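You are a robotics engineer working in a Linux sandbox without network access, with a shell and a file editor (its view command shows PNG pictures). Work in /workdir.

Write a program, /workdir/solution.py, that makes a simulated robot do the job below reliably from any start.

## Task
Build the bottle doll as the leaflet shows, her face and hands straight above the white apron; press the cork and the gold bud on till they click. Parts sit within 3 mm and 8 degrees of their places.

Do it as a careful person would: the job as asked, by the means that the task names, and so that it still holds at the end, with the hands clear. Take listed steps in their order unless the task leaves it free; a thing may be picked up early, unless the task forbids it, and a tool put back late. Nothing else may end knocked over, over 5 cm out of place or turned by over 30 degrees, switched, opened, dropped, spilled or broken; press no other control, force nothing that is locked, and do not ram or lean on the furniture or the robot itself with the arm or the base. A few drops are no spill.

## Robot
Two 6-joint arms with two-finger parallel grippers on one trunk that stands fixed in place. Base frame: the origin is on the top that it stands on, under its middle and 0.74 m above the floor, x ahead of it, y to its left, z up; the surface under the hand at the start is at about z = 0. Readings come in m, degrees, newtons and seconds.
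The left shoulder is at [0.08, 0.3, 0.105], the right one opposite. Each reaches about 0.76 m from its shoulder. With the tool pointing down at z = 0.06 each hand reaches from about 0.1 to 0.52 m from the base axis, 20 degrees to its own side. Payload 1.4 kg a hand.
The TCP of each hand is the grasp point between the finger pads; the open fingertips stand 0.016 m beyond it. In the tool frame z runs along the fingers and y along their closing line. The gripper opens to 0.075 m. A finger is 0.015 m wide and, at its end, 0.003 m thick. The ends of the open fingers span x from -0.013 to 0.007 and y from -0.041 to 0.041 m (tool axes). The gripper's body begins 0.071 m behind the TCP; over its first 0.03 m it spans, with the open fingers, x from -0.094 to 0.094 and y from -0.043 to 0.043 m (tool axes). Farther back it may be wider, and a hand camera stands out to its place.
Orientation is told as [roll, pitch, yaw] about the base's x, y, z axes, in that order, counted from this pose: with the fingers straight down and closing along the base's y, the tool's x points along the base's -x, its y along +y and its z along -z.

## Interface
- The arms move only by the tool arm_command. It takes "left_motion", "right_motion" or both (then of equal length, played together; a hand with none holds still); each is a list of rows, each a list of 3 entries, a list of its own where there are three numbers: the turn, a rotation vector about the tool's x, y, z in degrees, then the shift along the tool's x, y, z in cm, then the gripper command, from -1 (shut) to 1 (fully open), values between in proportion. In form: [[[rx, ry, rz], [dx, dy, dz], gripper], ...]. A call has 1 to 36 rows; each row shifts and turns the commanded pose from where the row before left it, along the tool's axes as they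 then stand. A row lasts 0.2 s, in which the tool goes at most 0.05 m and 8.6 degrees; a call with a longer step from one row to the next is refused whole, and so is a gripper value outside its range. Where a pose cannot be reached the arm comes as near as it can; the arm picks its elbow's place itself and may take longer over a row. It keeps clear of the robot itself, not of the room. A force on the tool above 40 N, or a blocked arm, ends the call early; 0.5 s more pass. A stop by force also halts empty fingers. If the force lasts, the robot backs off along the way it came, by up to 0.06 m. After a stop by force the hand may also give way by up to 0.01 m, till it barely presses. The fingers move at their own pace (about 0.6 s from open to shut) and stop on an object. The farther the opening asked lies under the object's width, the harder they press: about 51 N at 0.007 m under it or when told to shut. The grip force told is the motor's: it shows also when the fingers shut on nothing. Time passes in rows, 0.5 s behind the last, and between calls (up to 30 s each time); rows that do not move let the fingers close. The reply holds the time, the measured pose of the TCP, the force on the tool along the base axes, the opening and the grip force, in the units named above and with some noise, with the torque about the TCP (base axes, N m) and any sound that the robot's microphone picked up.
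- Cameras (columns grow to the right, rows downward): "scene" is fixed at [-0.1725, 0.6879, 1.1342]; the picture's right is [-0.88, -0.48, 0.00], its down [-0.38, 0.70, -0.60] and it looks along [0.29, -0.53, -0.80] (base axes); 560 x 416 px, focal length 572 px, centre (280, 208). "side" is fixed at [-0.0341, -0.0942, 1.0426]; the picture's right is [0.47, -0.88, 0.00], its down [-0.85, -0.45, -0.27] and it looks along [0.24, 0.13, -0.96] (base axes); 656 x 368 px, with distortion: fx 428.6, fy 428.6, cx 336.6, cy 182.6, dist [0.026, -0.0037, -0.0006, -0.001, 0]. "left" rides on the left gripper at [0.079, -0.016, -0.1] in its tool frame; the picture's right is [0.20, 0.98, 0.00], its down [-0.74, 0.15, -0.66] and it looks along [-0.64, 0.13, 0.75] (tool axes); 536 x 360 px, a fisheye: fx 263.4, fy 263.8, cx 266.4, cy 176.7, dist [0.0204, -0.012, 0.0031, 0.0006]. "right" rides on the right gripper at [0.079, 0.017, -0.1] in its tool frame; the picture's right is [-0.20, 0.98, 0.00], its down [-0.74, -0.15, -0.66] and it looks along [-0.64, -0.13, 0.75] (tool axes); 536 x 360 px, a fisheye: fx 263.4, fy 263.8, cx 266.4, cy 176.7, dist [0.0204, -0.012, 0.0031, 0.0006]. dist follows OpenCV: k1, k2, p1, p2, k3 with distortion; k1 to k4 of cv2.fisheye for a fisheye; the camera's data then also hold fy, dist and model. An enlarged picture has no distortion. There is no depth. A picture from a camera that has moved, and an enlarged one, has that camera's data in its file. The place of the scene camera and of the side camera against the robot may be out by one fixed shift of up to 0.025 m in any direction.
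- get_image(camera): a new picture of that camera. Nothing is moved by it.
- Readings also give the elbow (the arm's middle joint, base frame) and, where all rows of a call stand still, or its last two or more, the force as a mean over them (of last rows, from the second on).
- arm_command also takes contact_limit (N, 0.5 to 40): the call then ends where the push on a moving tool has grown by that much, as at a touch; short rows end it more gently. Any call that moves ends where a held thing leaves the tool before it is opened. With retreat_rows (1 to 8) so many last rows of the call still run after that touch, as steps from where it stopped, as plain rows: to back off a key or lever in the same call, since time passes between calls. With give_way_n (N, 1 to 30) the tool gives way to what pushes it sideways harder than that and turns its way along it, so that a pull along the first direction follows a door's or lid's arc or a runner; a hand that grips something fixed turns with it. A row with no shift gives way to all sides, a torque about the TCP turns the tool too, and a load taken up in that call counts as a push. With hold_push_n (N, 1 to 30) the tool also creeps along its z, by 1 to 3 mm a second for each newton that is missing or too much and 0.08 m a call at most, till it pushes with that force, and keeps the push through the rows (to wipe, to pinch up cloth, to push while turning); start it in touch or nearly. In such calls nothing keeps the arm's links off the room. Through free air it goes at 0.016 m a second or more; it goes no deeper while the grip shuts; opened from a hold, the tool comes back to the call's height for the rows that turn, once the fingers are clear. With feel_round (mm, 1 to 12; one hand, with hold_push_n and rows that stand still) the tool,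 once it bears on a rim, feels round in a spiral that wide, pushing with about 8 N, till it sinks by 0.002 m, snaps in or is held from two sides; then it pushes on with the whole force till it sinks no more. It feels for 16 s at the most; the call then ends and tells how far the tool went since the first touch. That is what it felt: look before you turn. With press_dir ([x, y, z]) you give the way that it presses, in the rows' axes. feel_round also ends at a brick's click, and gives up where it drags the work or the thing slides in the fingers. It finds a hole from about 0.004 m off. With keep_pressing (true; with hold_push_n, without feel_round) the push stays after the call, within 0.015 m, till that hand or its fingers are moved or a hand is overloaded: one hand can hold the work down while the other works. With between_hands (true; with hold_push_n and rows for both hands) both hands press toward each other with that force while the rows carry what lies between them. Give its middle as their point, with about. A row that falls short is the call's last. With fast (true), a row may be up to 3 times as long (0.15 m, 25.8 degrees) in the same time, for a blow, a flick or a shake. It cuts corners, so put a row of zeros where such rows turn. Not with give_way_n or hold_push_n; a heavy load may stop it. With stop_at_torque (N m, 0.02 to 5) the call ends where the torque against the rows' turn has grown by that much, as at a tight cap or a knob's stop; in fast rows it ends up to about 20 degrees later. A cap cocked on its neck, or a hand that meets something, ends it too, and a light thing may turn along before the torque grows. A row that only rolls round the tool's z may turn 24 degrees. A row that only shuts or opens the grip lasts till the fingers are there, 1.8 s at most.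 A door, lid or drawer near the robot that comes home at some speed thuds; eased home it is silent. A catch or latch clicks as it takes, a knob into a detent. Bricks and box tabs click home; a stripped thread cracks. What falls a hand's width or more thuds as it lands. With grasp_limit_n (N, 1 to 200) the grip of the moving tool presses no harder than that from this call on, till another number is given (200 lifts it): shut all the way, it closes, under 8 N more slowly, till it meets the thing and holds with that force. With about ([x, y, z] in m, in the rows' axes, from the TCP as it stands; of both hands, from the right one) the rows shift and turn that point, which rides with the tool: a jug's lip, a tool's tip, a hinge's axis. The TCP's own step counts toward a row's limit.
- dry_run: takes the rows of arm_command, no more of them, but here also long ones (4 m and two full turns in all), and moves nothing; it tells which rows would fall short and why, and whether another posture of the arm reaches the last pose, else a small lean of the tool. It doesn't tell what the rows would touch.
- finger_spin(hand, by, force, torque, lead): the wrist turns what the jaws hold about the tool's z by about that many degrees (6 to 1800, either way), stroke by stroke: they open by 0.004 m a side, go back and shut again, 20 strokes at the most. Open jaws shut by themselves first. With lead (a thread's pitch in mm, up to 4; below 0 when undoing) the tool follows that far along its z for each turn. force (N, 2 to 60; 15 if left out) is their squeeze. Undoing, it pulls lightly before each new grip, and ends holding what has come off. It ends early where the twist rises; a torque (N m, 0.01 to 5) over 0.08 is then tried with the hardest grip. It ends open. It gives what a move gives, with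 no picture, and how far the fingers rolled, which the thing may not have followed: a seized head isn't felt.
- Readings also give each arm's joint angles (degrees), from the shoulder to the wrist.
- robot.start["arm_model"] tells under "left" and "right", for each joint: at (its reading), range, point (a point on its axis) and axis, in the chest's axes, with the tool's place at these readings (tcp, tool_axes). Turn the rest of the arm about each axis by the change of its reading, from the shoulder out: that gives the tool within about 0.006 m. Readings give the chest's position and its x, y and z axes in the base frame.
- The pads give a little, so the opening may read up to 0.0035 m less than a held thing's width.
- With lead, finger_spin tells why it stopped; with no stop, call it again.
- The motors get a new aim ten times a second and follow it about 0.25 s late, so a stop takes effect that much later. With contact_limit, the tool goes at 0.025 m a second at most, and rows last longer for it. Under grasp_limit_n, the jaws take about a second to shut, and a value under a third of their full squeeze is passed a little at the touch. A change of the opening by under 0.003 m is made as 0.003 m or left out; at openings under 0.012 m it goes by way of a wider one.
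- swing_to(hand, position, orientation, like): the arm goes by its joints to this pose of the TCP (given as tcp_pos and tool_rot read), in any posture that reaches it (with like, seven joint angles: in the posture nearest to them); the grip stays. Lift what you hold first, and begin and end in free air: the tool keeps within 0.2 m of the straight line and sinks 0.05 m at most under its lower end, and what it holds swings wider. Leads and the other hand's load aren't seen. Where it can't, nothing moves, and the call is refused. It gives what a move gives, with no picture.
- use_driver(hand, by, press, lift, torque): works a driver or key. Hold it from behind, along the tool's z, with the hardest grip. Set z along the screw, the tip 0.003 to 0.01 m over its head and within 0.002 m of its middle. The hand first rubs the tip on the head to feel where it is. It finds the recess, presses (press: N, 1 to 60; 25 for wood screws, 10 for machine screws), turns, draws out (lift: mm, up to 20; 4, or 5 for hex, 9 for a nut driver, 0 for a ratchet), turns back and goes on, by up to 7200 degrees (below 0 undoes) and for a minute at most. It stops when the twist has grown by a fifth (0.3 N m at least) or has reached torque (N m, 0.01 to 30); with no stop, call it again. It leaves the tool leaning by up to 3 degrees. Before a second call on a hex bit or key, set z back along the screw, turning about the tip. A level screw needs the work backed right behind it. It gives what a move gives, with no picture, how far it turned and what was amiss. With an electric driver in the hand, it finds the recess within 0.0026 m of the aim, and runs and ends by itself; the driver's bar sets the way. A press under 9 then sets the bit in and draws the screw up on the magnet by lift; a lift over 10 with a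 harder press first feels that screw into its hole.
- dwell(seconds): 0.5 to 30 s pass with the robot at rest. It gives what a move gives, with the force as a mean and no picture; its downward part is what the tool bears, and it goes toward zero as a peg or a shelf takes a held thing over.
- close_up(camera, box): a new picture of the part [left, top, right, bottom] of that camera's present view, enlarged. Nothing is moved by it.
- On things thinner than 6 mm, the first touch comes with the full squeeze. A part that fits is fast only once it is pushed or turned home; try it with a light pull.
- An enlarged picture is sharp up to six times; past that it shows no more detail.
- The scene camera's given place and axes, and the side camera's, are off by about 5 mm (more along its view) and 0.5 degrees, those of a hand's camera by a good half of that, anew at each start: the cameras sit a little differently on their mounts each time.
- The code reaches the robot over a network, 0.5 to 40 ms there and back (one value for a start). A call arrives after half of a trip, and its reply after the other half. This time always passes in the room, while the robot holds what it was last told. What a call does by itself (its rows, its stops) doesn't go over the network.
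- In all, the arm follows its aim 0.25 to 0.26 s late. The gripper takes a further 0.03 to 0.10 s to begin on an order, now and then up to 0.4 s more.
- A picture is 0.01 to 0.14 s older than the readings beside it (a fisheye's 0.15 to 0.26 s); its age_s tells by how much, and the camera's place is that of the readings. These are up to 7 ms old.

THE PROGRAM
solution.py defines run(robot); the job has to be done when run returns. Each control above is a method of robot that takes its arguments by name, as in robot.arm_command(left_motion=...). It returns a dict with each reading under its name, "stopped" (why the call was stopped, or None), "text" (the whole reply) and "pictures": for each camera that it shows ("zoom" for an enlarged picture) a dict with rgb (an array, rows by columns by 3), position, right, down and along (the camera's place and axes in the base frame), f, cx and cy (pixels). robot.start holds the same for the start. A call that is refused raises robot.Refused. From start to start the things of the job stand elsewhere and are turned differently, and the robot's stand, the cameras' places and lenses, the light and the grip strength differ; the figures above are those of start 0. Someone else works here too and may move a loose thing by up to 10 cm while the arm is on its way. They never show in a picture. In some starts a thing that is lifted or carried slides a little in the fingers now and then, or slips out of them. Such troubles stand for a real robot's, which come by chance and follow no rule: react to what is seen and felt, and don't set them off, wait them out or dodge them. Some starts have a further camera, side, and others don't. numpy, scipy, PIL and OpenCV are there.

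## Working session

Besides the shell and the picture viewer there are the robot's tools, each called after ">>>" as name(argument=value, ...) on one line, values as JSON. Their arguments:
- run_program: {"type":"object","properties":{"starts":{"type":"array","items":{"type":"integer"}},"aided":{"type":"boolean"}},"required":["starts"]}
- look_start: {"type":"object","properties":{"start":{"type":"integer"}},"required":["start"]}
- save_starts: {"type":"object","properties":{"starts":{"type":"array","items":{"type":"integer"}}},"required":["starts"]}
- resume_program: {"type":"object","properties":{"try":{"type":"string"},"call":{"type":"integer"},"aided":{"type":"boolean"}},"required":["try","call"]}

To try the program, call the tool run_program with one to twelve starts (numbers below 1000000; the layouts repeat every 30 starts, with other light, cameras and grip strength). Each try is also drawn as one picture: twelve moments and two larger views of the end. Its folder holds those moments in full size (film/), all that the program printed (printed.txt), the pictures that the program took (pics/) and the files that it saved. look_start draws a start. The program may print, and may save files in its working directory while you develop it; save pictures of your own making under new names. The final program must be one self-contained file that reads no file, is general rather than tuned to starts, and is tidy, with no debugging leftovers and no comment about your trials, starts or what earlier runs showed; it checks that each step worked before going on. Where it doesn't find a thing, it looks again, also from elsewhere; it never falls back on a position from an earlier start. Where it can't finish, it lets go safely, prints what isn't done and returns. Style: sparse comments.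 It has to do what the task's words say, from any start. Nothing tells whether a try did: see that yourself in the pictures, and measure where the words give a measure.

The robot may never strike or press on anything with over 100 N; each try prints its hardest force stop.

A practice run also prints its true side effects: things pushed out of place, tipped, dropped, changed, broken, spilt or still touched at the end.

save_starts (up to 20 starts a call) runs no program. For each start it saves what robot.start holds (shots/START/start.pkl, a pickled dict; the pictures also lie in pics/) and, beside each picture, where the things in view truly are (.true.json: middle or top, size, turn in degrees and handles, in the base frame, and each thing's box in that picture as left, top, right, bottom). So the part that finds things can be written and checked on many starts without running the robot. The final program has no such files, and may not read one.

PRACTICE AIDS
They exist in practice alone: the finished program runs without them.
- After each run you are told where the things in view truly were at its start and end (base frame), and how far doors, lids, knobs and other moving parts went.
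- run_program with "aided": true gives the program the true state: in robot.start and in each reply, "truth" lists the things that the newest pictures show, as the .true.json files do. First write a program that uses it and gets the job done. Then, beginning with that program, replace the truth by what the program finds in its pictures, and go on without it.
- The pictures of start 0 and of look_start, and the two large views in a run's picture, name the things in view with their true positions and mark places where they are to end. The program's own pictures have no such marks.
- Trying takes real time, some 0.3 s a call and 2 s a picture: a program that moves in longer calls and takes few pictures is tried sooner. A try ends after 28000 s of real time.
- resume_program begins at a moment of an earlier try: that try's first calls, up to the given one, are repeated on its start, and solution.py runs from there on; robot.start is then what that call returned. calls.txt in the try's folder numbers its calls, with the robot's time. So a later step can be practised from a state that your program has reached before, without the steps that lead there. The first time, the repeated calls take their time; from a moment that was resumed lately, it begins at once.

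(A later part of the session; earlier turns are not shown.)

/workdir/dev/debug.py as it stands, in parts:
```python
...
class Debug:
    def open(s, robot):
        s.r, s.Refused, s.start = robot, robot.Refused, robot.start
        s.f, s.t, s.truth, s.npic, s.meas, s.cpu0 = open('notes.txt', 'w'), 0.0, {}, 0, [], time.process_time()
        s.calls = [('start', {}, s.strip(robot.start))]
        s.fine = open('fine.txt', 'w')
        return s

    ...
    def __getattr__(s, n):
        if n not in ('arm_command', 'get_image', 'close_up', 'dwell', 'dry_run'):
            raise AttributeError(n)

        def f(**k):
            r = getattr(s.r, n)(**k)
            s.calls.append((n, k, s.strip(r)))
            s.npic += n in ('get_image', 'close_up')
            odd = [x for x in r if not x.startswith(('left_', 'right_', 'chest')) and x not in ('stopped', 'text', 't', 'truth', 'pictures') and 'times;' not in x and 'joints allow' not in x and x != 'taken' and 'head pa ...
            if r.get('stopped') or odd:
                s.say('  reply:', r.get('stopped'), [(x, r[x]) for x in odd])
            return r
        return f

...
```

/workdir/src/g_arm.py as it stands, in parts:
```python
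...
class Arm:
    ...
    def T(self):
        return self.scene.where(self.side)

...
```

>>> run_program(starts=[323,324,325,326,327,328,329,330,331,332,333,334], aided=false)

```text
start 323: the program ran to its end; ended at 868 s after 611 calls; force stops 0; side effects: none; picture: runs/026_start323/film.png
truly, at the start (base frame, m): dress bottle middle [0.319, 0.023, 0.065], turned -145.0 degrees; yarn sash middle [0.248, 0.34, 0.023], turned 96.0 degrees; bodice middle [0.274, 0.256, 0.032], turned -59.0 degrees; pearl necklace middle [0.343, 0.351, 0.023], turned 96.0 degrees; doll head middle [0.413, -0.306, 0.036], turned 142.0 degrees; yarn pad middle [0.407, -0.228, 0.022], turned -126.0 degrees; large water pot middle [0.256, -0.302, 0.032], turned 169.0 degrees; small water pot middle [0.475, -0.19, 0.011], turned 118.0 degrees; long-stemmed cork middle [0.387, 0.265, 0.066], turned 96.0 degrees; gold bud middle [0.329, -0.206, 0.029], turned 89.0 degrees; bodice board middle [0.318, 0.303, 0.009], turned -84.0 degrees; bead board middle [0.334, -0.206, 0.014], turned -91.0 degrees; doll leaflet middle [0.589, 0.085, 0.133], turned -90.0 degrees; yellow t-shirt middle [0.533, 0.619, 0.032], its own corners (two of the hem, then the upper outer ends) [[0.454, 0.615, 0.001], [0.526, 0.623, 0.001], [0.582, 0.521, 0.001], [0.478, 0.696, 0.001]], the middle of its top edge [0.617, 0.596, 0.005], 21% lying open
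truly, at the end (base frame, m): dress bottle middle [0.308, 0.001, 0.065], turned -51.0 degrees; yarn sash middle [0.308, 0.001, 0.085], turned 74.0 degrees; bodice middle [0.305, -0.001, 0.105], turned -50.0 degrees; pearl necklace middle [0.308, 0.001, 0.123], turned 31.0 degrees; doll head middle [0.313, 0.006, 0.154], turned -52.0 degrees; yarn pad middle [0.308, 0.002, 0.176], turned -124.0 degrees; large water pot middle [0.308, 0.003, 0.194], turned 173.0 degrees; small water pot middle [0.307, 0.004, 0.219], turned -175.0 degrees; long-stemmed cork middle [0.308, 0.002, 0.178], turned 96.0 degrees; gold bud middle [0.307, 0.004, 0.242], turned 89.0 degrees; bodice board middle [0.318, 0.303, 0.009], turned -84.0 degrees; bead board middle [0.334, -0.206, 0.014], turned -91.0 degrees; yellow t-shirt middle [0.533, 0.619, 0.032], its own corners (two of the hem, then the upper outer ends) [[0.454, 0.615, 0.001], [0.526, 0.623, 0.001], [0.582, 0.521, 0.001], [0.478, 0.696, 0.001]], the middle of its top edge [0.617, 0.596, 0.005], 21% lying open; doll leaflet middle [0.589, 0.085, 0.133], turned -90.0 degrees
The cork has clicked home.
Setback: the pad isn't as it was.
Setback: the pad sticks.
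The bud has clicked home.
Setback: the bud isn't as it was.
The doll is built.

start 324: the program ran to its end; ended at 872 s after 609 calls; force stops 0; side effects: none; picture: runs/026_start324/film.png
truly, at the start (base frame, m): dress bottle middle [0.391, -0.089, 0.065], turned -16.0 degrees; yarn sash middle [0.302, 0.273, 0.023], turned 97.0 degrees; bodice middle [0.329, 0.189, 0.032], turned -58.0 degrees; pearl necklace middle [0.396, 0.285, 0.023], turned 97.0 degrees; doll head middle [0.265, -0.223, 0.036], turned -119.0 degrees; yarn pad middle [0.333, -0.414, 0.013], turned 130.0 degrees; large water pot middle [0.483, -0.209, 0.018], turned 173.0 degrees; small water pot middle [0.384, -0.438, 0.016], turned -2.0 degrees; long-stemmed cork middle [0.442, 0.2, 0.066], turned 97.0 degrees; gold bud middle [0.329, -0.293, 0.029], turned 68.0 degrees; bodice board middle [0.372, 0.237, 0.009], turned -83.0 degrees; bead board middle [0.333, -0.295, 0.014], turned -112.0 degrees; yellow t-shirt middle [0.583, 0.569, 0.032], its own corners (two of the hem, then the upper outer ends) [[0.504, 0.565, 0.001], [0.576, 0.573, 0.001], [0.632, 0.471, 0.001], [0.528, 0.646, 0.001]], the middle of its top edge [0.667, 0.546, 0.005], 21% lying open; doll leaflet middle [0.642, -0.001, 0.133], turned -89.0 degrees
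truly, at the end (base frame, m): dress bottle middle [0.31, 0.002, 0.065], turned -48.0 degrees; yarn sash middle [0.31, 0.002, 0.085], turned 33.0 degrees; bodice middle [0.307, 0.0, 0.105], turned -49.0 degrees; pearl necklace middle [0.31, 0.003, 0.123], turned 45.0 degrees; doll head middle [0.315, 0.006, 0.154], turned -48.0 degrees; yarn pad middle [0.31, 0.002, 0.176], turned -75.0 degrees; large water pot middle [0.31, 0.002, 0.194], turned 108.0 degrees; small water pot middle [0.309, 0.002, 0.219], turned 160.0 degrees; long-stemmed cork middle [0.31, 0.002, 0.178], turned 28.0 degrees; gold bud middle [0.31, 0.002, 0.242], turned -165.0 degrees; bead board middle [0.333, -0.295, 0.014], turned -112.0 degrees; bodice board middle [0.372, 0.236, 0.009], turned -83.0 degrees; yellow t-shirt middle [0.583, 0.569, 0.032], its own corners (two of the hem, then the upper outer ends) [[0.504, 0.565, 0.001], [0.576, 0.573, 0.001], [0.632, 0.471, 0.001], [0.528, 0.646, 0.001]], the middle of its top edge [0.667, 0.546, 0.005], 21% lying open
No click was heard from the cork.
The cork has clicked home.
The bud has clicked home.
The doll is built.

start 325: the program ran to its end; ended at 937 s after 644 calls; force stops 0; side effects: none; picture: runs/026_start325/film.png
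truly, at the start (base frame, m): dress bottle middle [0.351, 0.026, 0.065], turned 78.0 degrees; yarn sash middle [0.301, 0.28, 0.023], turned 103.0 degrees; bodice middle [0.336, 0.199, 0.032], turned -52.0 degrees; pearl necklace middle [0.394, 0.301, 0.023], turned 103.0 degrees; doll head middle [0.471, -0.109, 0.016], turned -98.0 degrees; yarn pad middle [0.38, -0.392, 0.022], turned -57.0 degrees; large water pot middle [0.308, -0.365, 0.032], turned 125.0 degrees; small water pot middle [0.317, -0.422, 0.029], turned 111.0 degrees; long-stemmed cork middle [0.448, 0.221, 0.066], turned 103.0 degrees; gold bud middle [0.376, -0.306, 0.029], turned 108.0 degrees; bead board middle [0.381, -0.304, 0.014], turned -72.0 degrees; bodice board middle [0.375, 0.25, 0.009], turned -77.0 degrees; yellow t-shirt middle [0.583, 0.569, 0.032], its own corners (two of the hem, then the upper outer ends) [[0.504, 0.565, 0.001], [0.576, 0.573, 0.001], [0.632, 0.471, 0.001], [0.528, 0.646, 0.001]], the middle of its top edge [0.667, 0.546, 0.005], 21% lying open; doll leaflet middle [0.65, 0.02, 0.133], turned -87.0 degrees
truly, at the end (base frame, m): dress bottle middle [0.31, 0.002, 0.065], turned -49.0 degrees; yarn sash middle [0.31, 0.002, 0.085], turned 39.0 degrees; bodice middle [0.307, -0.001, 0.105], turned -48.0 degrees; pearl necklace middle [0.31, 0.002, 0.123], turned 105.0 degrees; doll head middle [0.315, 0.006, 0.154], turned -50.0 degrees; yarn pad middle [0.31, 0.002, 0.176], turned 11.0 degrees; large water pot middle [0.31, 0.001, 0.194], turned 161.0 degrees; small water pot middle [0.31, 0.001, 0.219], turned 177.0 degrees; long-stemmed cork middle [0.31, 0.001, 0.178], turned 10.0 degrees; gold bud middle [0.31, 0.001, 0.242], turned 100.0 degrees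; bead board middle [0.381, -0.305, 0.014], turned -72.0 degrees; bodice board middle [0.375, 0.25, 0.009], turned -77.0 degrees; yellow t-shirt middle [0.583, 0.569, 0.032], its own corners (two of the hem, then the upper outer ends) [[0.504, 0.565, 0.001], [0.576, 0.573, 0.001], [0.632, 0.471, 0.001], [0.528, 0.646, 0.001]], the middle of its top edge [0.667, 0.546, 0.005], 21% lying open
Setback: the necklace isn't as it was.
The cork has clicked home.
Setback: the head isn't as it was.
Setback: the head isn't as it was.
The bud has clicked home.
The doll is built.

start 326: the program ran to its end; ended at 763 s after 553 calls; force stops 0; side effects: none; picture: runs/026_start326/film.png
truly, at the start (base frame, m): dress bottle middle [0.329, -0.018, 0.065], turned -44.0 degrees; yarn sash middle [0.32, 0.24, 0.023], turned 98.0 degrees; bodice middle [0.347, 0.156, 0.032], turned -57.0 degrees; pearl necklace middle [0.414, 0.252, 0.023], turned 98.0 degrees; doll head middle [0.261, -0.212, 0.036], turned -53.0 degrees; yarn pad middle [0.345, -0.183, 0.014], turned 56.0 degrees; large water pot middle [0.212, -0.322, 0.032], turned -69.0 degrees; small water pot middle [0.378, -0.249, 0.029], turned -123.0 degrees; long-stemmed cork middle [0.46, 0.168, 0.066], turned 98.0 degrees; gold bud middle [0.264, -0.291, 0.029], turned 89.0 degrees; bodice board middle [0.39, 0.204, 0.009], turned -82.0 degrees; bead board middle [0.269, -0.291, 0.014], turned -91.0 degrees; yellow t-shirt middle [0.583, 0.519, 0.032], its own corners (two of the hem, then the upper outer ends) [[0.504, 0.515, 0.001], [0.576, 0.523, 0.001], [0.632, 0.421, 0.001], [0.528, 0.596, 0.001]], the middle of its top edge [0.667, 0.496, 0.005], 21% lying open; doll leaflet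 middle [0.656, -0.11, 0.133], turned -88.0 degrees
truly, at the end (base frame, m): dress bottle middle [0.329, -0.017, 0.065], turned -44.0 degrees; yarn sash middle [0.329, -0.017, 0.085], turned 63.0 degrees; bodice middle [0.326, -0.02, 0.105], turned -44.0 degrees; pearl necklace middle [0.329, -0.017, 0.123], turned 60.0 degrees; doll head middle [0.334, -0.012, 0.154], turned -43.0 degrees; yarn pad middle [0.329, -0.017, 0.176], turned 24.0 degrees; large water pot middle [0.329, -0.016, 0.194], turned -82.0 degrees; small water pot middle [0.329, -0.016, 0.219], turned -98.0 degrees; long-stemmed cork middle [0.329, -0.017, 0.178], turned 42.0 degrees; gold bud middle [0.329, -0.016, 0.242], turned 83.0 degrees; bead board middle [0.269, -0.291, 0.014], turned -91.0 degrees; bodice board middle [0.39, 0.204, 0.009], turned -83.0 degrees; yellow t-shirt middle [0.583, 0.519, 0.032], its own corners (two of the hem, then the upper outer ends) [[0.504, 0.515, 0.001], [0.576, 0.523, 0.001], [0.632, 0.421, 0.001], [0.528, 0.596, 0.001]], the middle of its top edge [0.667, 0.496, 0.005], 21% lying open
The cork has clicked home.
Setback: the bud isn't as it was.
The bud has clicked home.
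The doll is built.

start 327: the program ran to its end; ended at 888 s after 625 calls; force stops 0; side effects: none; picture: runs/026_start327/film.png
truly, at the start (base frame, m): dress bottle middle [0.432, -0.085, 0.065], turned 126.0 degrees; yarn sash middle [0.309, 0.192, 0.023], turned 86.0 degrees; bodice middle [0.319, 0.105, 0.032], turned -69.0 degrees; pearl necklace middle [0.404, 0.186, 0.023], turned 86.0 degrees; doll head middle [0.323, -0.375, 0.036], turned 121.0 degrees; yarn pad middle [0.491, -0.248, 0.004], turned 78.0 degrees; large water pot middle [0.555, -0.369, 0.018], turned 162.0 degrees; small water pot middle [0.359, -0.266, 0.029], turned 25.0 degrees; long-stemmed cork middle [0.432, 0.094, 0.066], turned 86.0 degrees; gold bud middle [0.37, -0.347, 0.029], turned 114.0 degrees; bead board middle [0.374, -0.345, 0.014], turned -66.0 degrees; bodice board middle [0.371, 0.143, 0.009], turned -94.0 degrees; yellow t-shirt middle [0.583, 0.469, 0.032], its own corners (two of the hem, then the upper outer ends) [[0.504, 0.465, 0.001], [0.576, 0.473, 0.001], [0.632, 0.371, 0.001], [0.528, 0.546, 0.001]], the middle of its top edge [0.667, 0.446, 0.005], 21% lying open; doll leaflet middle [0.651, -0.104, 0.133], turned -88.0 degrees
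truly, at the end (base frame, m): dress bottle middle [0.303, -0.028, 0.065], turned -63.0 degrees; yarn sash middle [0.303, -0.027, 0.085], turned 63.0 degrees; bodice middle [0.299, -0.029, 0.105], turned -62.0 degrees; pearl necklace middle [0.303, -0.027, 0.123], turned 58.0 degrees; doll head middle [0.309, -0.024, 0.154], turned -62.0 degrees; yarn pad middle [0.303, -0.027, 0.176], turned 126.0 degrees; large water pot middle [0.304, -0.027, 0.194], turned 53.0 degrees; small water pot middle [0.304, -0.027, 0.219], turned 58.0 degrees; long-stemmed cork middle [0.303, -0.027, 0.178], turned 21.0 degrees; gold bud middle [0.304, -0.027, 0.242], turned -166.0 degrees; bead board middle [0.374, -0.345, 0.014], turned -66.0 degrees; bodice board middle [0.371, 0.143, 0.009], turned -94.0 degrees; yellow t-shirt middle [0.583, 0.469, 0.032], its own corners (two of the hem, then the upper outer ends) [[0.504, 0.465, 0.001], [0.576, 0.473, 0.001], [0.632, 0.371, 0.001], [0.528, 0.546, 0.001]], the middle of its top edge [0.667, 0.446, 0.005], 21% lying open
The cork has clicked home.
Setback: the large pot isn't as it was.
The bud has clicked home.
The doll is built.

start 328: the program ran to its end; ended at 818 s after 586 calls; force stops 0; side effects: none; picture: runs/026_start328/film.png
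truly, at the start (base frame, m): dress bottle middle [0.281, -0.167, 0.065], turned -120.0 degrees; yarn sash middle [0.292, 0.207, 0.023], turned 83.0 degrees; bodice middle [0.298, 0.119, 0.032], turned -72.0 degrees; pearl necklace middle [0.387, 0.196, 0.023], turned 83.0 degrees; doll head middle [0.474, -0.468, 0.016], turned 78.0 degrees; yarn pad middle [0.329, -0.275, 0.004], turned -160.0 degrees; large water pot middle [0.328, -0.399, 0.032], turned -82.0 degrees; small water pot middle [0.385, -0.318, 0.029], turned -87.0 degrees; long-stemmed cork middle [0.411, 0.102, 0.066], turned 83.0 degrees; gold bud middle [0.264, -0.393, 0.029], turned 80.0 degrees; bodice board middle [0.352, 0.154, 0.009], turned -97.0 degrees; bead board middle [0.268, -0.394, 0.014], turned -100.0 degrees; doll leaflet middle [0.601, -0.209, 0.133], turned -90.0 degrees; yellow t-shirt middle [0.533, 0.469, 0.032], its own corners (two of the hem, then the upper outer ends) [[0.454, 0.465, 0.001], [0.526, 0.473, 0.001], [0.582, 0.371, 0.001], [0.478, 0.546, 0.001]], the middle of its top edge [0.617, 0.446, 0.005], 21% lying open
truly, at the end (base frame, m): dress bottle middle [0.296, -0.014, 0.065], turned -50.0 degrees; yarn sash middle [0.296, -0.013, 0.085], turned 48.0 degrees; bodice middle [0.293, -0.016, 0.105], turned -50.0 degrees; pearl necklace middle [0.296, -0.013, 0.123], turned 46.0 degrees; doll head middle [0.301, -0.009, 0.154], turned -49.0 degrees; yarn pad middle [0.297, -0.013, 0.176], turned -138.0 degrees; large water pot middle [0.297, -0.013, 0.194], turned -30.0 degrees; small water pot middle [0.297, -0.013, 0.219], turned -35.0 degrees; long-stemmed cork middle [0.296, -0.013, 0.178], turned 99.0 degrees; gold bud middle [0.297, -0.013, 0.242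], turned -138.0 degrees; bead board middle [0.268, -0.394, 0.014], turned -100.0 degrees; yellow t-shirt middle [0.533, 0.469, 0.032], its own corners (two of the hem, then the upper outer ends) [[0.454, 0.465, 0.001], [0.526, 0.473, 0.001], [0.582, 0.371, 0.001], [0.478, 0.546, 0.001]], the middle of its top edge [0.617, 0.446, 0.005], 21% lying open; bodice board middle [0.352, 0.154, 0.009], turned -97.0 degrees; doll leaflet middle [0.601, -0.209, 0.133], turned -90.0 degrees
The cork has clicked home.
Setback: the head isn't as it was.
The bud has clicked home.
The doll is built.

start 329: the program ran to its end; ended at 798 s after 579 calls; force stops 0; side effects: none; picture: runs/026_start329/film.png
truly, at the start (base frame, m): dress bottle middle [0.387, 0.047, 0.065], turned -96.0 degrees; yarn sash middle [0.254, 0.38, 0.023], turned 97.0 degrees; bodice middle [0.279, 0.296, 0.032], turned -58.0 degrees; pearl necklace middle [0.348, 0.391, 0.023], turned 97.0 degrees; doll head middle [0.309, -0.097, 0.036], turned 38.0 degrees; yarn pad middle [0.212, -0.194, 0.022], turned 166.0 degrees; large water pot middle [0.436, -0.215, 0.032], turned -128.0 degrees; small water pot middle [0.416, -0.3, 0.029], turned 73.0 degrees; long-stemmed cork middle [0.393, 0.306, 0.066], turned 97.0 degrees; gold bud middle [0.317, -0.188, 0.029], turned 75.0 degrees; bodice board middle [0.323, 0.343, 0.009], turned -83.0 degrees; bead board middle [0.322, -0.189, 0.014], turned -105.0 degrees; doll leaflet middle [0.603, 0.142, 0.133], turned -94.0 degrees; yellow t-shirt middle [0.533, 0.669, 0.032], its own corners (two of the hem, then the upper outer ends) [[0.454, 0.665, 0.001], [0.526, 0.673, 0.001], [0.582, 0.571, 0.001], [0.478, 0.746, 0.001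]], the middle of its top edge [0.617, 0.646, 0.005], 21% lying open
truly, at the end (base frame, m): dress bottle middle [0.296, 0.009, 0.065], turned -50.0 degrees; yarn sash middle [0.297, 0.009, 0.085], turned -14.0 degrees; bodice middle [0.293, 0.006, 0.105], turned -50.0 degrees; pearl necklace middle [0.297, 0.009, 0.123], turned 30.0 degrees; doll head middle [0.301, 0.013, 0.154], turned -49.0 degrees; yarn pad middle [0.296, 0.009, 0.176], turned 138.0 degrees; large water pot middle [0.297, 0.008, 0.194], turned -91.0 degrees; small water pot middle [0.296, 0.008, 0.219], turned 158.0 degrees; long-stemmed cork middle [0.296, 0.008, 0.178], turned 86.0 degrees; gold bud middle [0.296, 0.008, 0.242], turned 113.0 degrees; bodice board middle [0.323, 0.343, 0.009], turned -83.0 degrees; bead board middle [0.322, -0.189, 0.014], turned -105.0 degrees; doll leaflet middle [0.603, 0.142, 0.133], turned -94.0 degrees; yellow t-shirt middle [0.533, 0.669, 0.032], its own corners (two of the hem, then the upper outer ends) [[0.454, 0.665, 0.001], [0.526, 0.673, 0.001], [0.582, 0.571, 0.001], [0.478, 0.746, 0.001]], the middle of its top edge [0.617, 0.646, 0.005], 21% lying open
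The cork has clicked home.
The bud has clicked home.
The doll is built.

start 330: the program ran to its end; ended at 976 s after 681 calls; force stops 0; side effects: none; picture: runs/026_start330/film.png
truly, at the start (base frame, m): dress bottle middle [0.411, -0.005, 0.065], turned -15.0 degrees; yarn sash middle [0.28, 0.348, 0.023], turned 83.0 degrees; bodice middle [0.286, 0.26, 0.032], turned -72.0 degrees; pearl necklace middle [0.375, 0.337, 0.023], turned 83.0 degrees; doll head middle [0.195, -0.159, 0.036], turned 27.0 degrees; yarn pad middle [0.365, -0.385, 0.004], turned 71.0 degrees; large water pot middle [0.415, -0.133, 0.014], turned -117.0 degrees; small water pot middle [0.165, -0.306, 0.029], turned 40.0 degrees; long-stemmed cork middle [0.399, 0.242, 0.066], turned 84.0 degrees; gold bud middle [0.267, -0.249, 0.029], turned 86.0 degrees; bodice board middle [0.339, 0.296, 0.009], turned -97.0 degrees; bead board middle [0.272, -0.249, 0.014], turned -94.0 degrees; doll leaflet middle [0.591, -0.031, 0.133], turned -89.0 degrees; yellow t-shirt middle [0.533, 0.619, 0.032], its own corners (two of the hem, then the upper outer ends) [[0.454, 0.615, 0.001], [0.526, 0.623, 0.001], [0.582, 0.521, 0.001], [0.478, 0.696, 0.001]], the middle of its top edge [0.617, 0.596, 0.005], 21% lying open
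truly, at the end (base frame, m): dress bottle middle [0.306, 0.001, 0.065], turned -49.0 degrees; yarn sash middle [0.306, 0.001, 0.085], turned 50.0 degrees; bodice middle [0.303, -0.002, 0.105], turned -48.0 degrees; pearl necklace middle [0.306, 0.002, 0.123], turned 18.0 degrees; doll head middle [0.311, 0.005, 0.154], turned -48.0 degrees; yarn pad middle [0.306, 0.001, 0.176], turned 167.0 degrees; large water pot middle [0.306, 0.001, 0.194], turned -94.0 degrees; small water pot middle [0.307, 0.001, 0.219], turned -28.0 degrees; long-stemmed cork middle [0.306, 0.001, 0.178], turned -20.0 degrees; gold bud middle [0.306, 0.001, 0.242], turned 166.0 degrees; bodice board middle [0.339, 0.296, 0.009], turned -97.0 degrees; bead board middle [0.272, -0.249, 0.014], turned -94.0 degrees; yellow t-shirt middle [0.533, 0.619, 0.032], its own corners (two of the hem, then the upper outer ends) [[0.454, 0.615, 0.001], [0.526, 0.623, 0.001], [0.582, 0.521, 0.001], [0.478, 0.696, 0.001]], the middle of its top edge [0.617, 0.596, 0.005], 21% lying open
Setback: the bottle isn't as it was.
The cork has clicked home.
Setback: the pad isn't on the doll.
The bud has clicked home.
The doll is built.

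start 331: the program ran to its end; ended at 849 s after 594 calls; force stops 0; side effects: none; picture: runs/026_start331/film.png
truly, at the start (base frame, m): dress bottle middle [0.365, 0.007, 0.065], turned -156.0 degrees; yarn sash middle [0.341, 0.305, 0.023], turned 86.0 degrees; bodice middle [0.351, 0.217, 0.032], turned -69.0 degrees; pearl necklace middle [0.436, 0.298, 0.023], turned 86.0 degrees; doll head middle [0.284, -0.064, 0.017], turned 156.0 degrees; yarn pad middle [0.247, -0.364, 0.022], turned 46.0 degrees; large water pot middle [0.368, -0.223, 0.032], turned -164.0 degrees; small water pot middle [0.178, -0.369, 0.029], turned 147.0 degrees; long-stemmed cork middle [0.465, 0.206, 0.066], turned 86.0 degrees; gold bud middle [0.27, -0.262, 0.029], turned 96.0 degrees; bodice board middle [0.403, 0.255, 0.009], turned -94.0 degrees; bead board middle [0.275, -0.262, 0.014], turned -84.0 degrees; doll leaflet middle [0.649, 0.075, 0.133], turned -89.0 degrees; yellow t-shirt middle [0.583, 0.569, 0.032], its own corners (two of the hem, then the upper outer ends) [[0.504, 0.565, 0.001], [0.576, 0.573, 0.001], [0.632, 0.471, 0.001], [0.528, 0.646, 0.001]], the middle of its top edge [0.667, 0.546, 0.005], 21% lying open
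truly, at the end (base frame, m): dress bottle middle [0.298, 0.038, 0.065], turned -51.0 degrees; yarn sash middle [0.298, 0.038, 0.085], turned 38.0 degrees; bodice middle [0.295, 0.035, 0.105], turned -50.0 degrees; pearl necklace middle [0.298, 0.039, 0.123], turned 35.0 degrees; doll head middle [0.303, 0.042, 0.154], turned -50.0 degrees; yarn pad middle [0.298, 0.038, 0.176], turned 163.0 degrees; large water pot middle [0.297, 0.038, 0.194], turned -124.0 degrees; small water pot middle [0.297, 0.038, 0.219], turned -67.0 degrees; long-stemmed cork middle [0.298, 0.038, 0.178], turned 102.0 degrees; gold bud middle [0.298, 0.038, 0.242], turned -150.0 degrees; bead board middle [0.275, -0.262, 0.014], turned -85.0 degrees; bodice board middle [0.403, 0.255, 0.009], turned -94.0 degrees; yellow t-shirt middle [0.583, 0.569, 0.032], its own corners (two of the hem, then the upper outer ends) [[0.504, 0.565, 0.001], [0.576, 0.573, 0.001], [0.632, 0.471, 0.001], [0.528, 0.646, 0.001]], the middle of its top edge [0.667, 0.546, 0.005], 21% lying open
The cork has clicked home.
The bud has clicked home.
The doll is built.

start 332: the program ran to its end; ended at 844 s after 602 calls; force stops 0; side effects: none; picture: runs/026_start332/film.png
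truly, at the start (base frame, m): dress bottle middle [0.445, -0.004, 0.065], turned 41.0 degrees; yarn sash middle [0.35, 0.228, 0.023], turned 90.0 degrees; bodice middle [0.366, 0.142, 0.032], turned -65.0 degrees; pearl necklace middle [0.445, 0.228, 0.023], turned 90.0 degrees; doll head middle [0.336, -0.3, 0.037], turned -15.0 degrees; yarn pad middle [0.407, -0.38, 0.022], turned -61.0 degrees; large water pot middle [0.533, -0.395, 0.017], turned 17.0 degrees; small water pot middle [0.54, -0.352, 0.014], turned -118.0 degrees; long-stemmed cork middle [0.48, 0.138, 0.066], turned 90.0 degrees; gold bud middle [0.392, -0.335, 0.029], turned 86.0 degrees; bead board middle [0.397, -0.335, 0.014], turned -94.0 degrees; bodice board middle [0.415, 0.183, 0.009], turned -90.0 degrees; yellow t-shirt middle [0.583, 0.519, 0.032], its own corners (two of the hem, then the upper outer ends) [[0.504, 0.515, 0.001], [0.576, 0.523, 0.001], [0.632, 0.421, 0.001], [0.528, 0.596, 0.001]], the middle of its top edge [0.667, 0.496, 0.005], 21% lying open; doll leaflet middle [0.653, -0.05, 0.133], turned -89.0 degrees
truly, at the end (base frame, m): dress bottle middle [0.306, 0.004, 0.065], turned -49.0 degrees; yarn sash middle [0.307, 0.004, 0.085], turned 55.0 degrees; bodice middle [0.303, 0.001, 0.105], turned -50.0 degrees; pearl necklace middle [0.306, 0.004, 0.123], turned 45.0 degrees; doll head middle [0.312, 0.008, 0.154], turned -50.0 degrees; yarn pad middle [0.307, 0.004, 0.176], turned 5.0 degrees; large water pot middle [0.308, 0.004, 0.194], turned 51.0 degrees; small water pot middle [0.308, 0.005, 0.219], turned -95.0 degrees; long-stemmed cork middle [0.307, 0.004, 0.178], turned 10.0 degrees; gold bud middle [0.308, 0.004, 0.242], turned -179.0 degrees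; bead board middle [0.397, -0.335, 0.014], turned -94.0 degrees; bodice board middle [0.415, 0.183, 0.009], turned -90.0 degrees; yellow t-shirt middle [0.583, 0.519, 0.032], its own corners (two of the hem, then the upper outer ends) [[0.504, 0.515, 0.001], [0.576, 0.523, 0.001], [0.632, 0.421, 0.001], [0.528, 0.596, 0.001]], the middle of its top edge [0.667, 0.496, 0.005], 21% lying open
The cork has clicked home.
Setback: the small pot isn't as it was.
The bud has clicked home.
The doll is built.

start 333: the program ran to its end; ended at 907 s after 631 calls; force stops 0; side effects: none; picture: runs/026_start333/film.png
truly, at the start (base frame, m): dress bottle middle [0.406, -0.143, 0.065], turned 100.0 degrees; yarn sash middle [0.259, 0.227, 0.023], turned 89.0 degrees; bodice middle [0.274, 0.14, 0.032], turned -66.0 degrees; pearl necklace middle [0.354, 0.226, 0.023], turned 89.0 degrees; doll head middle [0.312, -0.15, 0.017], turned -125.0 degrees; yarn pad middle [0.209, -0.274, 0.022], turned -33.0 degrees; large water pot middle [0.272, -0.374, 0.032], turned -167.0 degrees; small water pot middle [0.21, -0.329, 0.029], turned -168.0 degrees; long-stemmed cork middle [0.388, 0.135, 0.066], turned 89.0 degrees; gold bud middle [0.262, -0.319, 0.029], turned 76.0 degrees; bodice board middle [0.323, 0.181, 0.009], turned -91.0 degrees; bead board middle [0.266, -0.32, 0.014], turned -104.0 degrees; doll leaflet middle [0.601, -0.123, 0.133], turned -93.0 degrees; yellow t-shirt middle [0.533, 0.519, 0.032], its own corners (two of the hem, then the upper outer ends) [[0.454, 0.515, 0.001], [0.526, 0.523, 0.001], [0.582, 0.421, 0.001], [0.478, 0.596, 0.001]], the middle of its top edge [0.617, 0.496, 0.005], 21% lying open
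truly, at the end (base frame, m): dress bottle middle [0.311, 0.001, 0.065], turned -85.0 degrees; yarn sash middle [0.311, 0.001, 0.085], turned 55.0 degrees; bodice middle [0.307, 0.001, 0.105], turned -84.0 degrees; pearl necklace middle [0.311, 0.001, 0.123], turned 49.0 degrees; doll head middle [0.317, 0.002, 0.154], turned -84.0 degrees; yarn pad middle [0.311, 0.002, 0.176], turned -57.0 degrees; large water pot middle [0.31, 0.002, 0.194], turned -131.0 degrees; small water pot middle [0.31, 0.003, 0.219], turned -43.0 degrees; long-stemmed cork middle [0.31, 0.002, 0.178], turned 115.0 degrees; gold bud middle [0.31, 0.003, 0.242], turned 169.0 degrees; bead board middle [0.266, -0.32, 0.014], turned -104.0 degrees; bodice board middle [0.323, 0.181, 0.009], turned -91.0 degrees; yellow t-shirt middle [0.533, 0.519, 0.032], its own corners (two of the hem, then the upper outer ends) [[0.454, 0.515, 0.001], [0.526, 0.523, 0.001], [0.582, 0.421, 0.001], [0.478, 0.596, 0.001]], the middle of its top edge [0.617, 0.496, 0.005], 21% lying open; doll leaflet middle [0.601, -0.123, 0.133], turned -93.0 degrees
Setback: the bottle isn't as it was.
Setback: the sash sticks.
The cork has clicked home.
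Setback: the head isn't as it was.
The bud has clicked home.
The doll is built.

start 334: the program ran to its end; ended at 857 s after 596 calls; force stops 0; side effects: none; picture: runs/026_start334/film.png
truly, at the start (base frame, m): dress bottle middle [0.328, -0.094, 0.065], turned 134.0 degrees; yarn sash middle [0.333, 0.24, 0.023], turned 90.0 degrees; bodice middle [0.35, 0.153, 0.032], turned -65.0 degrees; pearl necklace middle [0.428, 0.241, 0.023], turned 90.0 degrees; doll head middle [0.329, -0.287, 0.036], turned -160.0 degrees; yarn pad middle [0.474, -0.439, 0.004], turned 174.0 degrees; large water pot middle [0.447, -0.313, 0.032], turned -134.0 degrees; small water pot middle [0.367, -0.453, 0.013], turned 34.0 degrees; long-stemmed cork middle [0.464, 0.151, 0.066], turned 90.0 degrees; gold bud middle [0.34, -0.339, 0.029], turned 96.0 degrees; bead board middle [0.345, -0.338, 0.014], turned -84.0 degrees; bodice board middle [0.398, 0.195, 0.009], turned -90.0 degrees; doll leaflet middle [0.62, -0.157, 0.133], turned -81.0 degrees; yellow t-shirt middle [0.583, 0.519, 0.032], its own corners (two of the hem, then the upper outer ends) [[0.504, 0.515, 0.001], [0.576, 0.523, 0.001], [0.632, 0.421, 0.001], [0.528, 0.596, 0.001]], the middle of its top edge [0.667, 0.496, 0.005], 21% lying open
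truly, at the end (base frame, m): dress bottle middle [0.31, -0.001, 0.065], turned -59.0 degrees; yarn sash middle [0.31, -0.001, 0.085], turned 53.0 degrees; bodice middle [0.306, -0.003, 0.105], turned -58.0 degrees; pearl necklace middle [0.31, -0.001, 0.123], turned 47.0 degrees; doll head middle [0.316, 0.003, 0.154], turned -58.0 degrees; yarn pad middle [0.31, -0.001, 0.176], turned 113.0 degrees; large water pot middle [0.311, -0.001, 0.194], turned -84.0 degrees; small water pot middle [0.31, -0.001, 0.219], turned 149.0 degrees; long-stemmed cork middle [0.31, -0.001, 0.178], turned 100.0 degrees; gold bud middle [0.311, -0.001, 0.242], turned 160.0 degrees; bead board middle [0.344, -0.339, 0.014], turned -84.0 degrees; bodice board middle [0.398, 0.195, 0.009], turned -90.0 degrees; yellow t-shirt middle [0.583, 0.519, 0.032], its own corners (two of the hem, then the upper outer ends) [[0.504, 0.515, 0.001], [0.576, 0.523, 0.001], [0.632, 0.421, 0.001], [0.528, 0.596, 0.001]], the middle of its top edge [0.667, 0.496, 0.005], 21% lying open; doll leaflet middle [0.62, -0.157, 0.133], turned -81.0 degrees
Setback: the bottle is out of reach this way.
The cork has clicked home.
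Setback: the grip on the pad isn't right.
Setback: the pad isn't as it was.
The bud has clicked home.
The doll is built.
```

```bash
cd /workdir && sed -n '535,611p' runs/026_start323/calls.txt | tr '\n' ';' | sed 's/arm_command/A/g; s/close_up/C/g; s/ s / /g'; echo; python3 - <<'EOF'
import glob,os,cv2,numpy as np,pickle
d='runs/026_start323'
C=[l.split() for l in open(d+'/calls.txt')]
P=[int(c[0]) for c in C if c[3] in('close_up','get_image')]
fs=sorted((f for f in glob.glob(d+'/pics/*.png') if not os.path.basename(f).startswith('000_')),key=lambda f:int(os.path.basename(f).split('_')[0]))
ims=[]
for k in range(len(fs)-35,len(fs)):
    im=cv2.resize(cv2.imread(fs[k]),(220,220));cv2.putText(im,str(P[k]),(5,20),0,.6,(0,255,255),2);ims.append(im)
cv2.imwrite('/tmp/c323.png',np.vstack([np.hstack(ims[i:i+7]) for i in range(0,35,7)]))
np.set_printoptions(precision=1,suppress=True)
import re
for d in sorted(glob.glob('runs/02[13]_start*')):
    L=pickle.load(open(d+'/log.pkl','rb'));T={}
    for c in L['calls']:
        for t in c[2].get('truth',[]): T[t['name']]=t
    o=1000*(np.array(T['gold bud']['centre'])-T['dress bottle']['centre'])[:2]
    ls=[l for l in open(d+'/notes.txt') if '] lean' in l or 'sits bud' in l or 'grasp bud' in l]
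    print(d[5:],'true',o,round(float(np.hypot(*o)),1),' '.join(('L'+re.search(r'lean (\[[^\]]*\])',l).group(1).replace(' 0. ]',']').replace('-0. ]',']') if '] lean' in l else 'G' if 'grasp' in l else 'S'+re.search(r'bud \[\s*(\S+)',l).group(1)) for l in ls))
EOF
```

```text
535 774.2 A;536 774.2 C;537 775.7 A;538 777.1 A;539 778.4 A;540 779.8 A;541 781.1 A;542 782.5 A;543 783.8 A;544 784.8 A;545 786.4 A;546 786.5 C;547 786.9 C;548 788.5 A;549 789.7 A;550 790.6 A;551 791.5 A;552 792.5 A;553 792.6 C;554 793.1 C;555 794.6 A;556 795.9 A;557 797.5 A;558 799.4 A;559 801.2 A;560 801.3 C;561 801.8 C;562 804.4 A;563 805.7 A;564 805.8 C;565 806.6 C;566 807.1 C;567 809.5 A;568 809.5 C;569 810.4 C;570 820.4 A;571 821.8 A;572 823.5 A;573 823.6 C;574 825.9 A;575 826.0 C;576 828.0 A;577 829.0 A;578 830.3 A;579 830.4 C;580 830.9 C;581 833.7 A;582 834.7 A;583 836.0 A;584 837.8 A;585 839.8 A;586 841.5 A;587 842.9 A;588 844.7 A;589 844.8 C;590 845.8 C;591 846.4 C;592 849.4 A;593 849.5 C;594 850.3 C;595 852.3 A;596 852.4 C;597 853.2 C;598 853.6 C;599 855.1 A;600 855.1 C;601 856.1 C;602 856.5 C;603 858.8 A;604 858.8 C;605 859.8 C;606 860.3 C;607 861.7 A;608 861.8 C;609 862.7 C;610 865.7 A;611 868.5 A;Traceback (most recent call last):
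  File "<stdin>", line 18, in <module>
  File "<stdin>", line 18, in <genexpr>
AttributeError: 'NoneType' object has no attribute 'group'
```

View /tmp/c323.png

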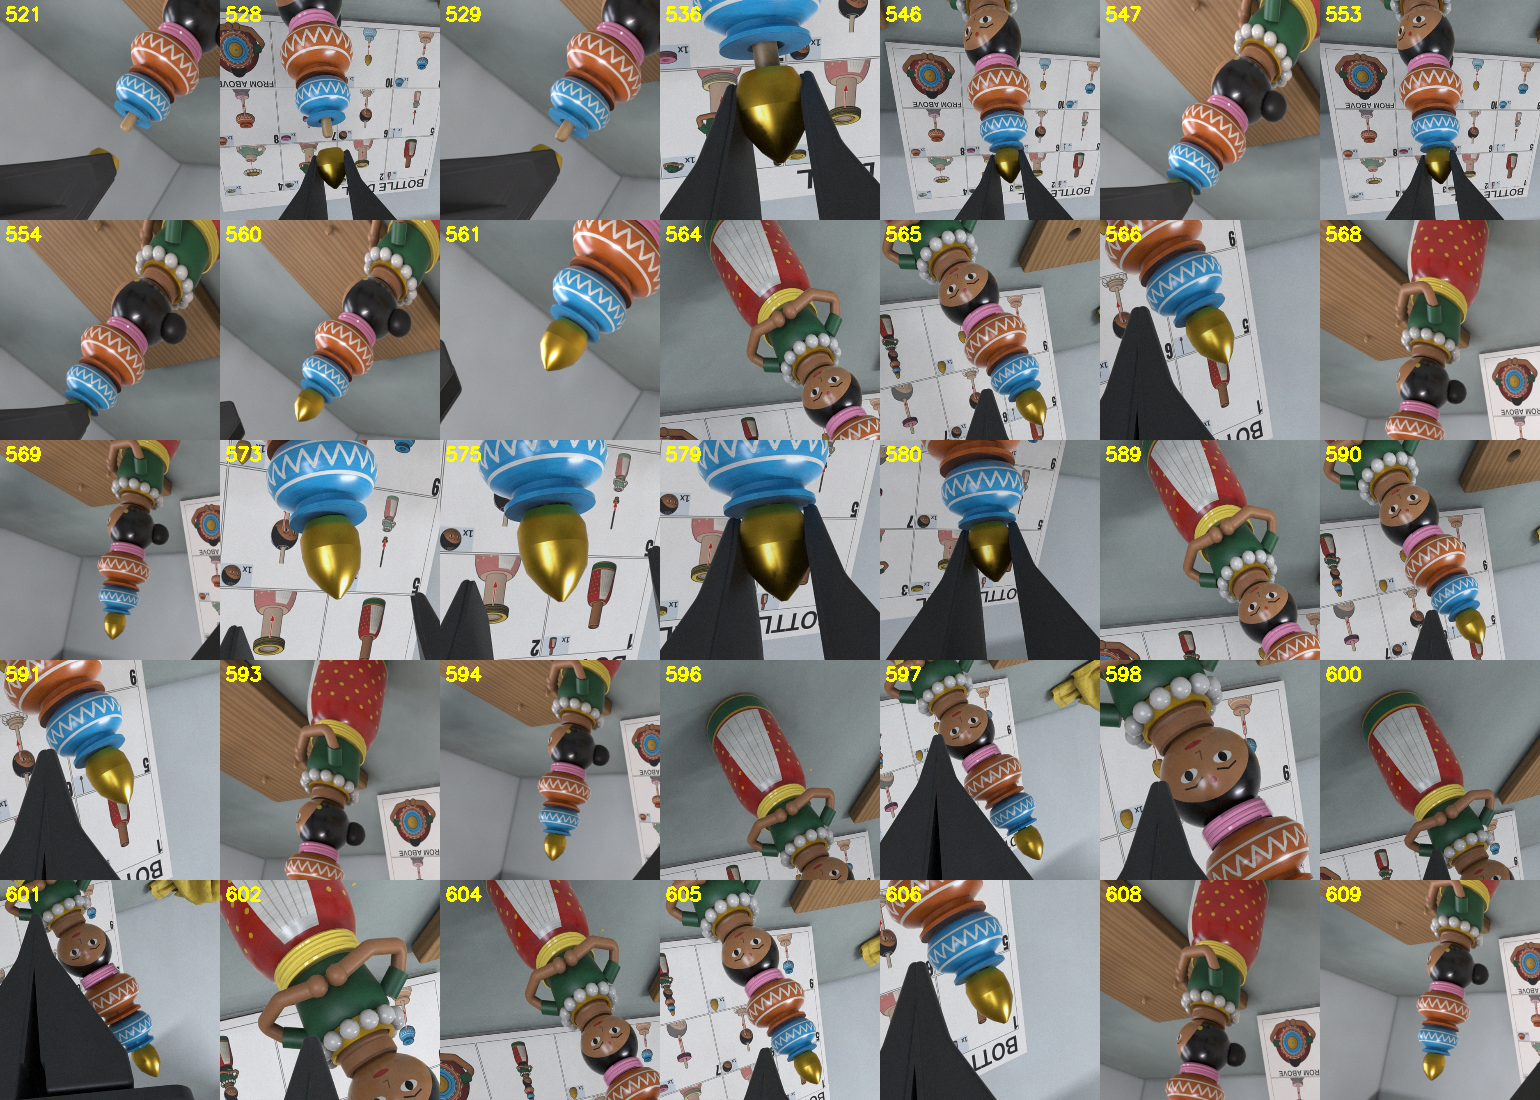

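```bash
cd /workdir && python3 - <<'EOF'
import glob,os,numpy as np,pickle,re
np.set_printoptions(precision=1,suppress=True)
for d in sorted(glob.glob('runs/019_start*')+glob.glob('runs/02[13]_start*')):
    L=pickle.load(open(d+'/log.pkl','rb'));T={}
    for c in L['calls']:
        for t in c[2].get('truth',[]): T[t['name']]=t
    o=1000*(np.array(T['gold bud']['centre'])-T['dress bottle']['centre'])[:2]
    out=[]
    for l in open(d+'/notes.txt'):
        if m:=re.search(r'c\d+\] lean \[([^\]]*)\]',l): out.append('L(%s)'%','.join(m.group(1).split()[:2]))
        elif m:=re.search(r'sits bud \[\s*(\S+)',l): out.append('S'+m.group(1))
        elif 'grasp bud' in l: out.append('G')
        elif 'SETBACK' in l and 'bud' in l: out.append('X')
    print(d[5:],'true',o,round(float(np.hypot(*o)),1),T['dress bottle']['tilt'],T['long-stemmed cork']['tilt'],' '.join(out))
print(T['gold bud'])
EOF
```

```text
019_start150 true [0. 0.] 0.0 0 0 G L(-0.5,0.2) S0.4 S0.4
019_start155 true [ 0. -1.] 1.0 0 0 G L(-1.3,-2.2) L(0.4,0.2) X S0.7 X S0.7
019_start156 true [ 0. -1.] 1.0 0 0 G L(-0.1,-0.) S0.2 S0.4
019_start159 true [ 1. -1.] 1.4 0 0 G L(5.4,0.2) L(-0.5,-0.4) S1.1 S1.1
019_start161 true [0. 0.] 0.0 0 0 G L(-0.3,0.8) S0.5 S0.6
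019_start162 true [0. 0.] 0.0 0 0 G L(1.,-0.5) L(0.5,-0.2) S0.8 S1.1
019_start165 true [ 1. -1.] 1.4 0 1 G L(2.8,0.4) L(-0.2,-1.) L(-0.1,-0.4) S0.9 S0.9
019_start168 true [0. 0.] 0.0 0 0 G L(0.9,1.5) L(-0.1,0.6) S0.7 S0.7
019_start169 true [-1.  0.] 1.0 0 1 G L(-1.2,0.9) L(-0.4,0.1) X S0.4 S0.1
019_start171 true [-1.  0.] 1.0 0 0 G L(0.9,3.5) L(-0.4,-0.) X S0.9 X S0.9
019_start174 true [0. 0.] 0.0 0 0 G L(0.8,0.4) S0.6 X S0.7
019_start177 true [2. 0.] 2.0 0 1 G L(3.1,-0.4) L(0.7,-0.2) S1.4 S1.4
021_start182 true [2. 0.] 2.0 0 1 G L(3.2,-0.6) L(1.1,-0.2) L(0.9,-0.4) S1.5 S1.6
021_start183 true [1. 1.] 1.4 0 0 G L(0.8,1.4) L(0.3,0.5) S1.3 S1.5
021_start184 true [1. 0.] 1.0 0 0 G L(2.,1.) L(0.7,0.5) S1.1 S1.3
021_start188 true [  27. -250.] 251.5 0 1 
021_start196 true [1. 0.] 1.0 0 0 G L(2.5,-0.7) L(0.6,-0.2) S1.4 S1.6
021_start197 true [-1.  1.] 1.4 0 1 G L(-0.3,2.4) L(0.4,0.7) S1.1 S1.3
021_start200 true [-1.  0.] 1.0 0 0 G L(0.2,1.3) L(-0.2,0.5) S0.5 S1.
021_start202 true [1. 0.] 1.0 0 1 G L(2.1,-0.7) L(0.5,-0.4) S1.1 S1.4
021_start203 true [0. 1.] 1.0 0 0 G L(1.7,1.3) L(0.9,0.7) L(-0.1,0.2) S1.2 S1.5
021_start205 true [1. 0.] 1.0 0 0 G L(1.4,2.) L(0.1,0.5) S1. S1.1
021_start208 true [-1. -1.] 1.4 0 1 G L(-0.5,-2.5) L(-0.4,-0.5) S0.8 S0.7
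021_start209 true [0. 0.] 0.0 0 0 G L(-0.4,0.) S0.3 S0.1
023_start188 true [2. 0.] 2.0 0 1 G L(4.6,0.7) L(-0.3,-0.6) S1.7 S1.9
023_start210 true [ 1. -1.] 1.4 0 0 G L(2.4,0.5) L(0.7,0.1) S1.3 S1.5
023_start211 true [ 1. -1.] 1.4 0 0 G L(0.1,-0.2) S0.4 S0.6
023_start212 true [0. 0.] 0.0 0 0 G L(0.8,1.) L(0.4,0.8) S1.4 S1.7
023_start213 true [0. 0.] 0.0 0 0 G L(0.,0.5) S0.4 S0.4
023_start215 true [1. 1.] 1.4 0 1 G L(1.6,2.4) L(-0.,0.2) S0.8 S1.1
023_start216 true [0. 1.] 1.0 0 0 G L(-0.7,0.) S0.3 S0.3
023_start218 true [0. 0.] 0.0 0 0 G L(1.6,0.5) L(0.1,-0.2) S1. S1.3
023_start226 true [1. 1.] 1.4 0 1 G L(1.3,3.1) L(-0.2,0.4) S0.9 S1.1
023_start234 true [0. 1.] 1.0 0 0 G L(1.5,3.4) L(0.1,0.2) S0.9 S1.
023_start235 true [1. 0.] 1.0 0 0 G L(2.3,0.5) L(0.6,-0.1) S1. S1.
023_start238 true [-1. -1.] 1.4 0 1 G L(-6.3,-4.2) L(-0.8,-0.2) S2.4 G X S1.9 S1.4
{'name': 'gold bud', 'centre': [0.296, -0.023, 0.242], 'size': [0.017, 0.016, 0.022], 'yaw': 113.0, 'tilt': 1, 'foot_top_z': [0.231, 0.253]}
```

```bash
cd /workdir && n=$(grep -n "SETBACK the bud" runs/023_start238/notes.txt | cut -d: -f1); sed -n "$((n-9)),$((n+3))p" runs/023_start238/notes.txt | cut -c1-200; n=$(grep -n "identify bud" runs/023_start238/fine.txt | tail -1 | cut -d: -f1); sed -n "$((n-6)),$((n+4))p" runs/023_start238/fine.txt | cut -c1-220
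```

```text
[543 826s c196] held bud [ 0.2 -0.1 -1.   0.5 -0.3 -0.5] off[-1.8  1.2  0.8] tilt 0.6/1
[554 841s c199] aligned bud watched True [ -0.   -0.4 241.1] lag [ 1.5  1.5 -3.6] off[-0.3  2.1  0.4] tilt 2.2/2 | off[0.6 2.4 0. ] tilt 0.3/0 dyaw -0.0
[566 856s c200]   reply: None [('heard', 'snap')]
[569 860s c200] seated bud [ 8.2 -1.3  2.4  0. ] True off[-0.7  2.  -1.9] tilt 2.3/3 | off[0.6 3.4 0. ] tilt 0.3/0 dyaw -0.0
[574 863s c201] lean [-6.3 -4.2  0. ] off[ 0.3  2.6 -0.1] tilt 2.1/3
[581 870s c201] lean [-0.8 -0.2  0. ] off[ 0.2  3.  -0.4] tilt 1.9/1
[596 885s c205] sits bud [2.4 0.4 1.3 0. ] off[-0.2  2.9 -0.1] tilt 1.7/1 | off[-0.   3.5 -0. ] tilt 0.3/0 dyaw -0.3
[607 904s c210] grasp bud left open 39 off[-0.2  3.  -0.1] tilt 1.8/1 miss [0.4 0.5 0.2] lag [ 1.  -1.3 -0.1] lean 38
[608 906s c210] gap 15.8
[610 906s c212] SETBACK the bud isn't as it was
[624 925s c215] sits bud [1.9 0.6 1.2 0. ] off[-1.4  2.2  0. ] tilt 1.5/1 | off[-0.1  3.2 -0. ] tilt 0.3/0 dyaw -0.1
[624 925s c215] DONE bud
[628 927s c217] sits head [0.3 1.1 1.1 1.2] off[-0.7  2.2  0.2] tilt 1.5/1 dyaw 0.0 | off[-0.1  3.2 -0. ] tilt 0.4/0 dyaw -0.1
[596 885s c205] sits bud [2.4 0.4 1.3 0. ] off[-0.2  2.9 -0.1] tilt 1.7/1 | off[-0.   3.5 -0. ] tilt 0.3/0 dyaw -0.3
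[600 896s c209]    see p174 l bud sc 0.30 n 150 pt 0.64 su 0.9 d 0.6 0.6 off[-0.2  2.8 -0. ] tilt 1.7/1
[602 898s c210]    see p175 l bud sc 0.31 n 153 pt 0.64 su 1.9 d 1.0 0.4 off[-0.2  3.  -0.1] tilt 1.8/1
[607 904s c210] grasp bud left open 39 off[-0.2  3.  -0.1] tilt 1.8/1 miss [0.4 0.5 0.2] lag [ 1.  -1.3 -0.1] lean 38
[608 906s c210] gap 15.8
[609 906s c210]    see p176 l bud sc 0.21 n 84 pt 0.51 su -1.0 UNSEEN d 1.6 0.3 off[-2.2  3.  -0.1] tilt 1.8/1
[610 906s c212] identify bud [(0.44, 0.29, 129), (0.36, 0.36, 2), (0.34, 0.31, 127), (0.34, 0.31, 127), (0.29, 0.28, 127), (0.22, 0.27, 121)]
[610 906s c212]    see p177 l bud sc 0.29 n 100 pt 0.53 su -2.0 d 0.0 0.0 off[-5.5  0.  -7.2] tilt 129.0/1
[610 906s c212] SETBACK the bud isn't as it was
[618 919s c213]    see p178 r bottle sc 0.52 n 219 pt 0.87 su 0.8 d 0.7 0.4 off[ 0.   3.6 -0. ] tilt 0.3/0 dyaw -0.5
[619 919s c214]    see p179 r cork sc 0.40 n 239 pt 0.72 su 1.5 d 1.3 0.8 off[-0.3  2.2 -0.3] tilt 1.6/1
```

```bash
cd /workdir && cat > dev/sheet.py <<'EOF'
import glob,os,cv2,numpy as np,sys
d='runs/'+sys.argv[1];a,b=int(sys.argv[2]),int(sys.argv[3]);cols=int(sys.argv[5]) if len(sys.argv)>5 else 8;S=1560//cols
C=[l.split() for l in open(d+'/calls.txt')]
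P=[(int(c[0]),float(c[1])) for c in C if c[3] in('close_up','get_image')]
fs=sorted((f for f in glob.glob(d+'/pics/*.png') if not os.path.basename(f).startswith('000_')),key=lambda f:int(os.path.basename(f).split('_')[0]))
ims=[]
for k in range(a,min(b,len(fs))):
    im=cv2.resize(cv2.imread(fs[k]),(S,S));cv2.putText(im,f'{k} {P[k][1]:.0f}s',(4,16),0,.5,(0,255,255),2);ims.append(im)
ims+=[ims[0]*0]*(-len(ims)%cols)
cv2.imwrite(sys.argv[4],np.vstack([np.hstack(ims[i:i+cols]) for i in range(0,len(ims),cols)]))
EOF
python3 dev/sheet.py 026_start330 104 144 /tmp/a.png; python3 dev/sheet.py 026_start333 22 54 /tmp/b.png
```

```text
(no output)
```

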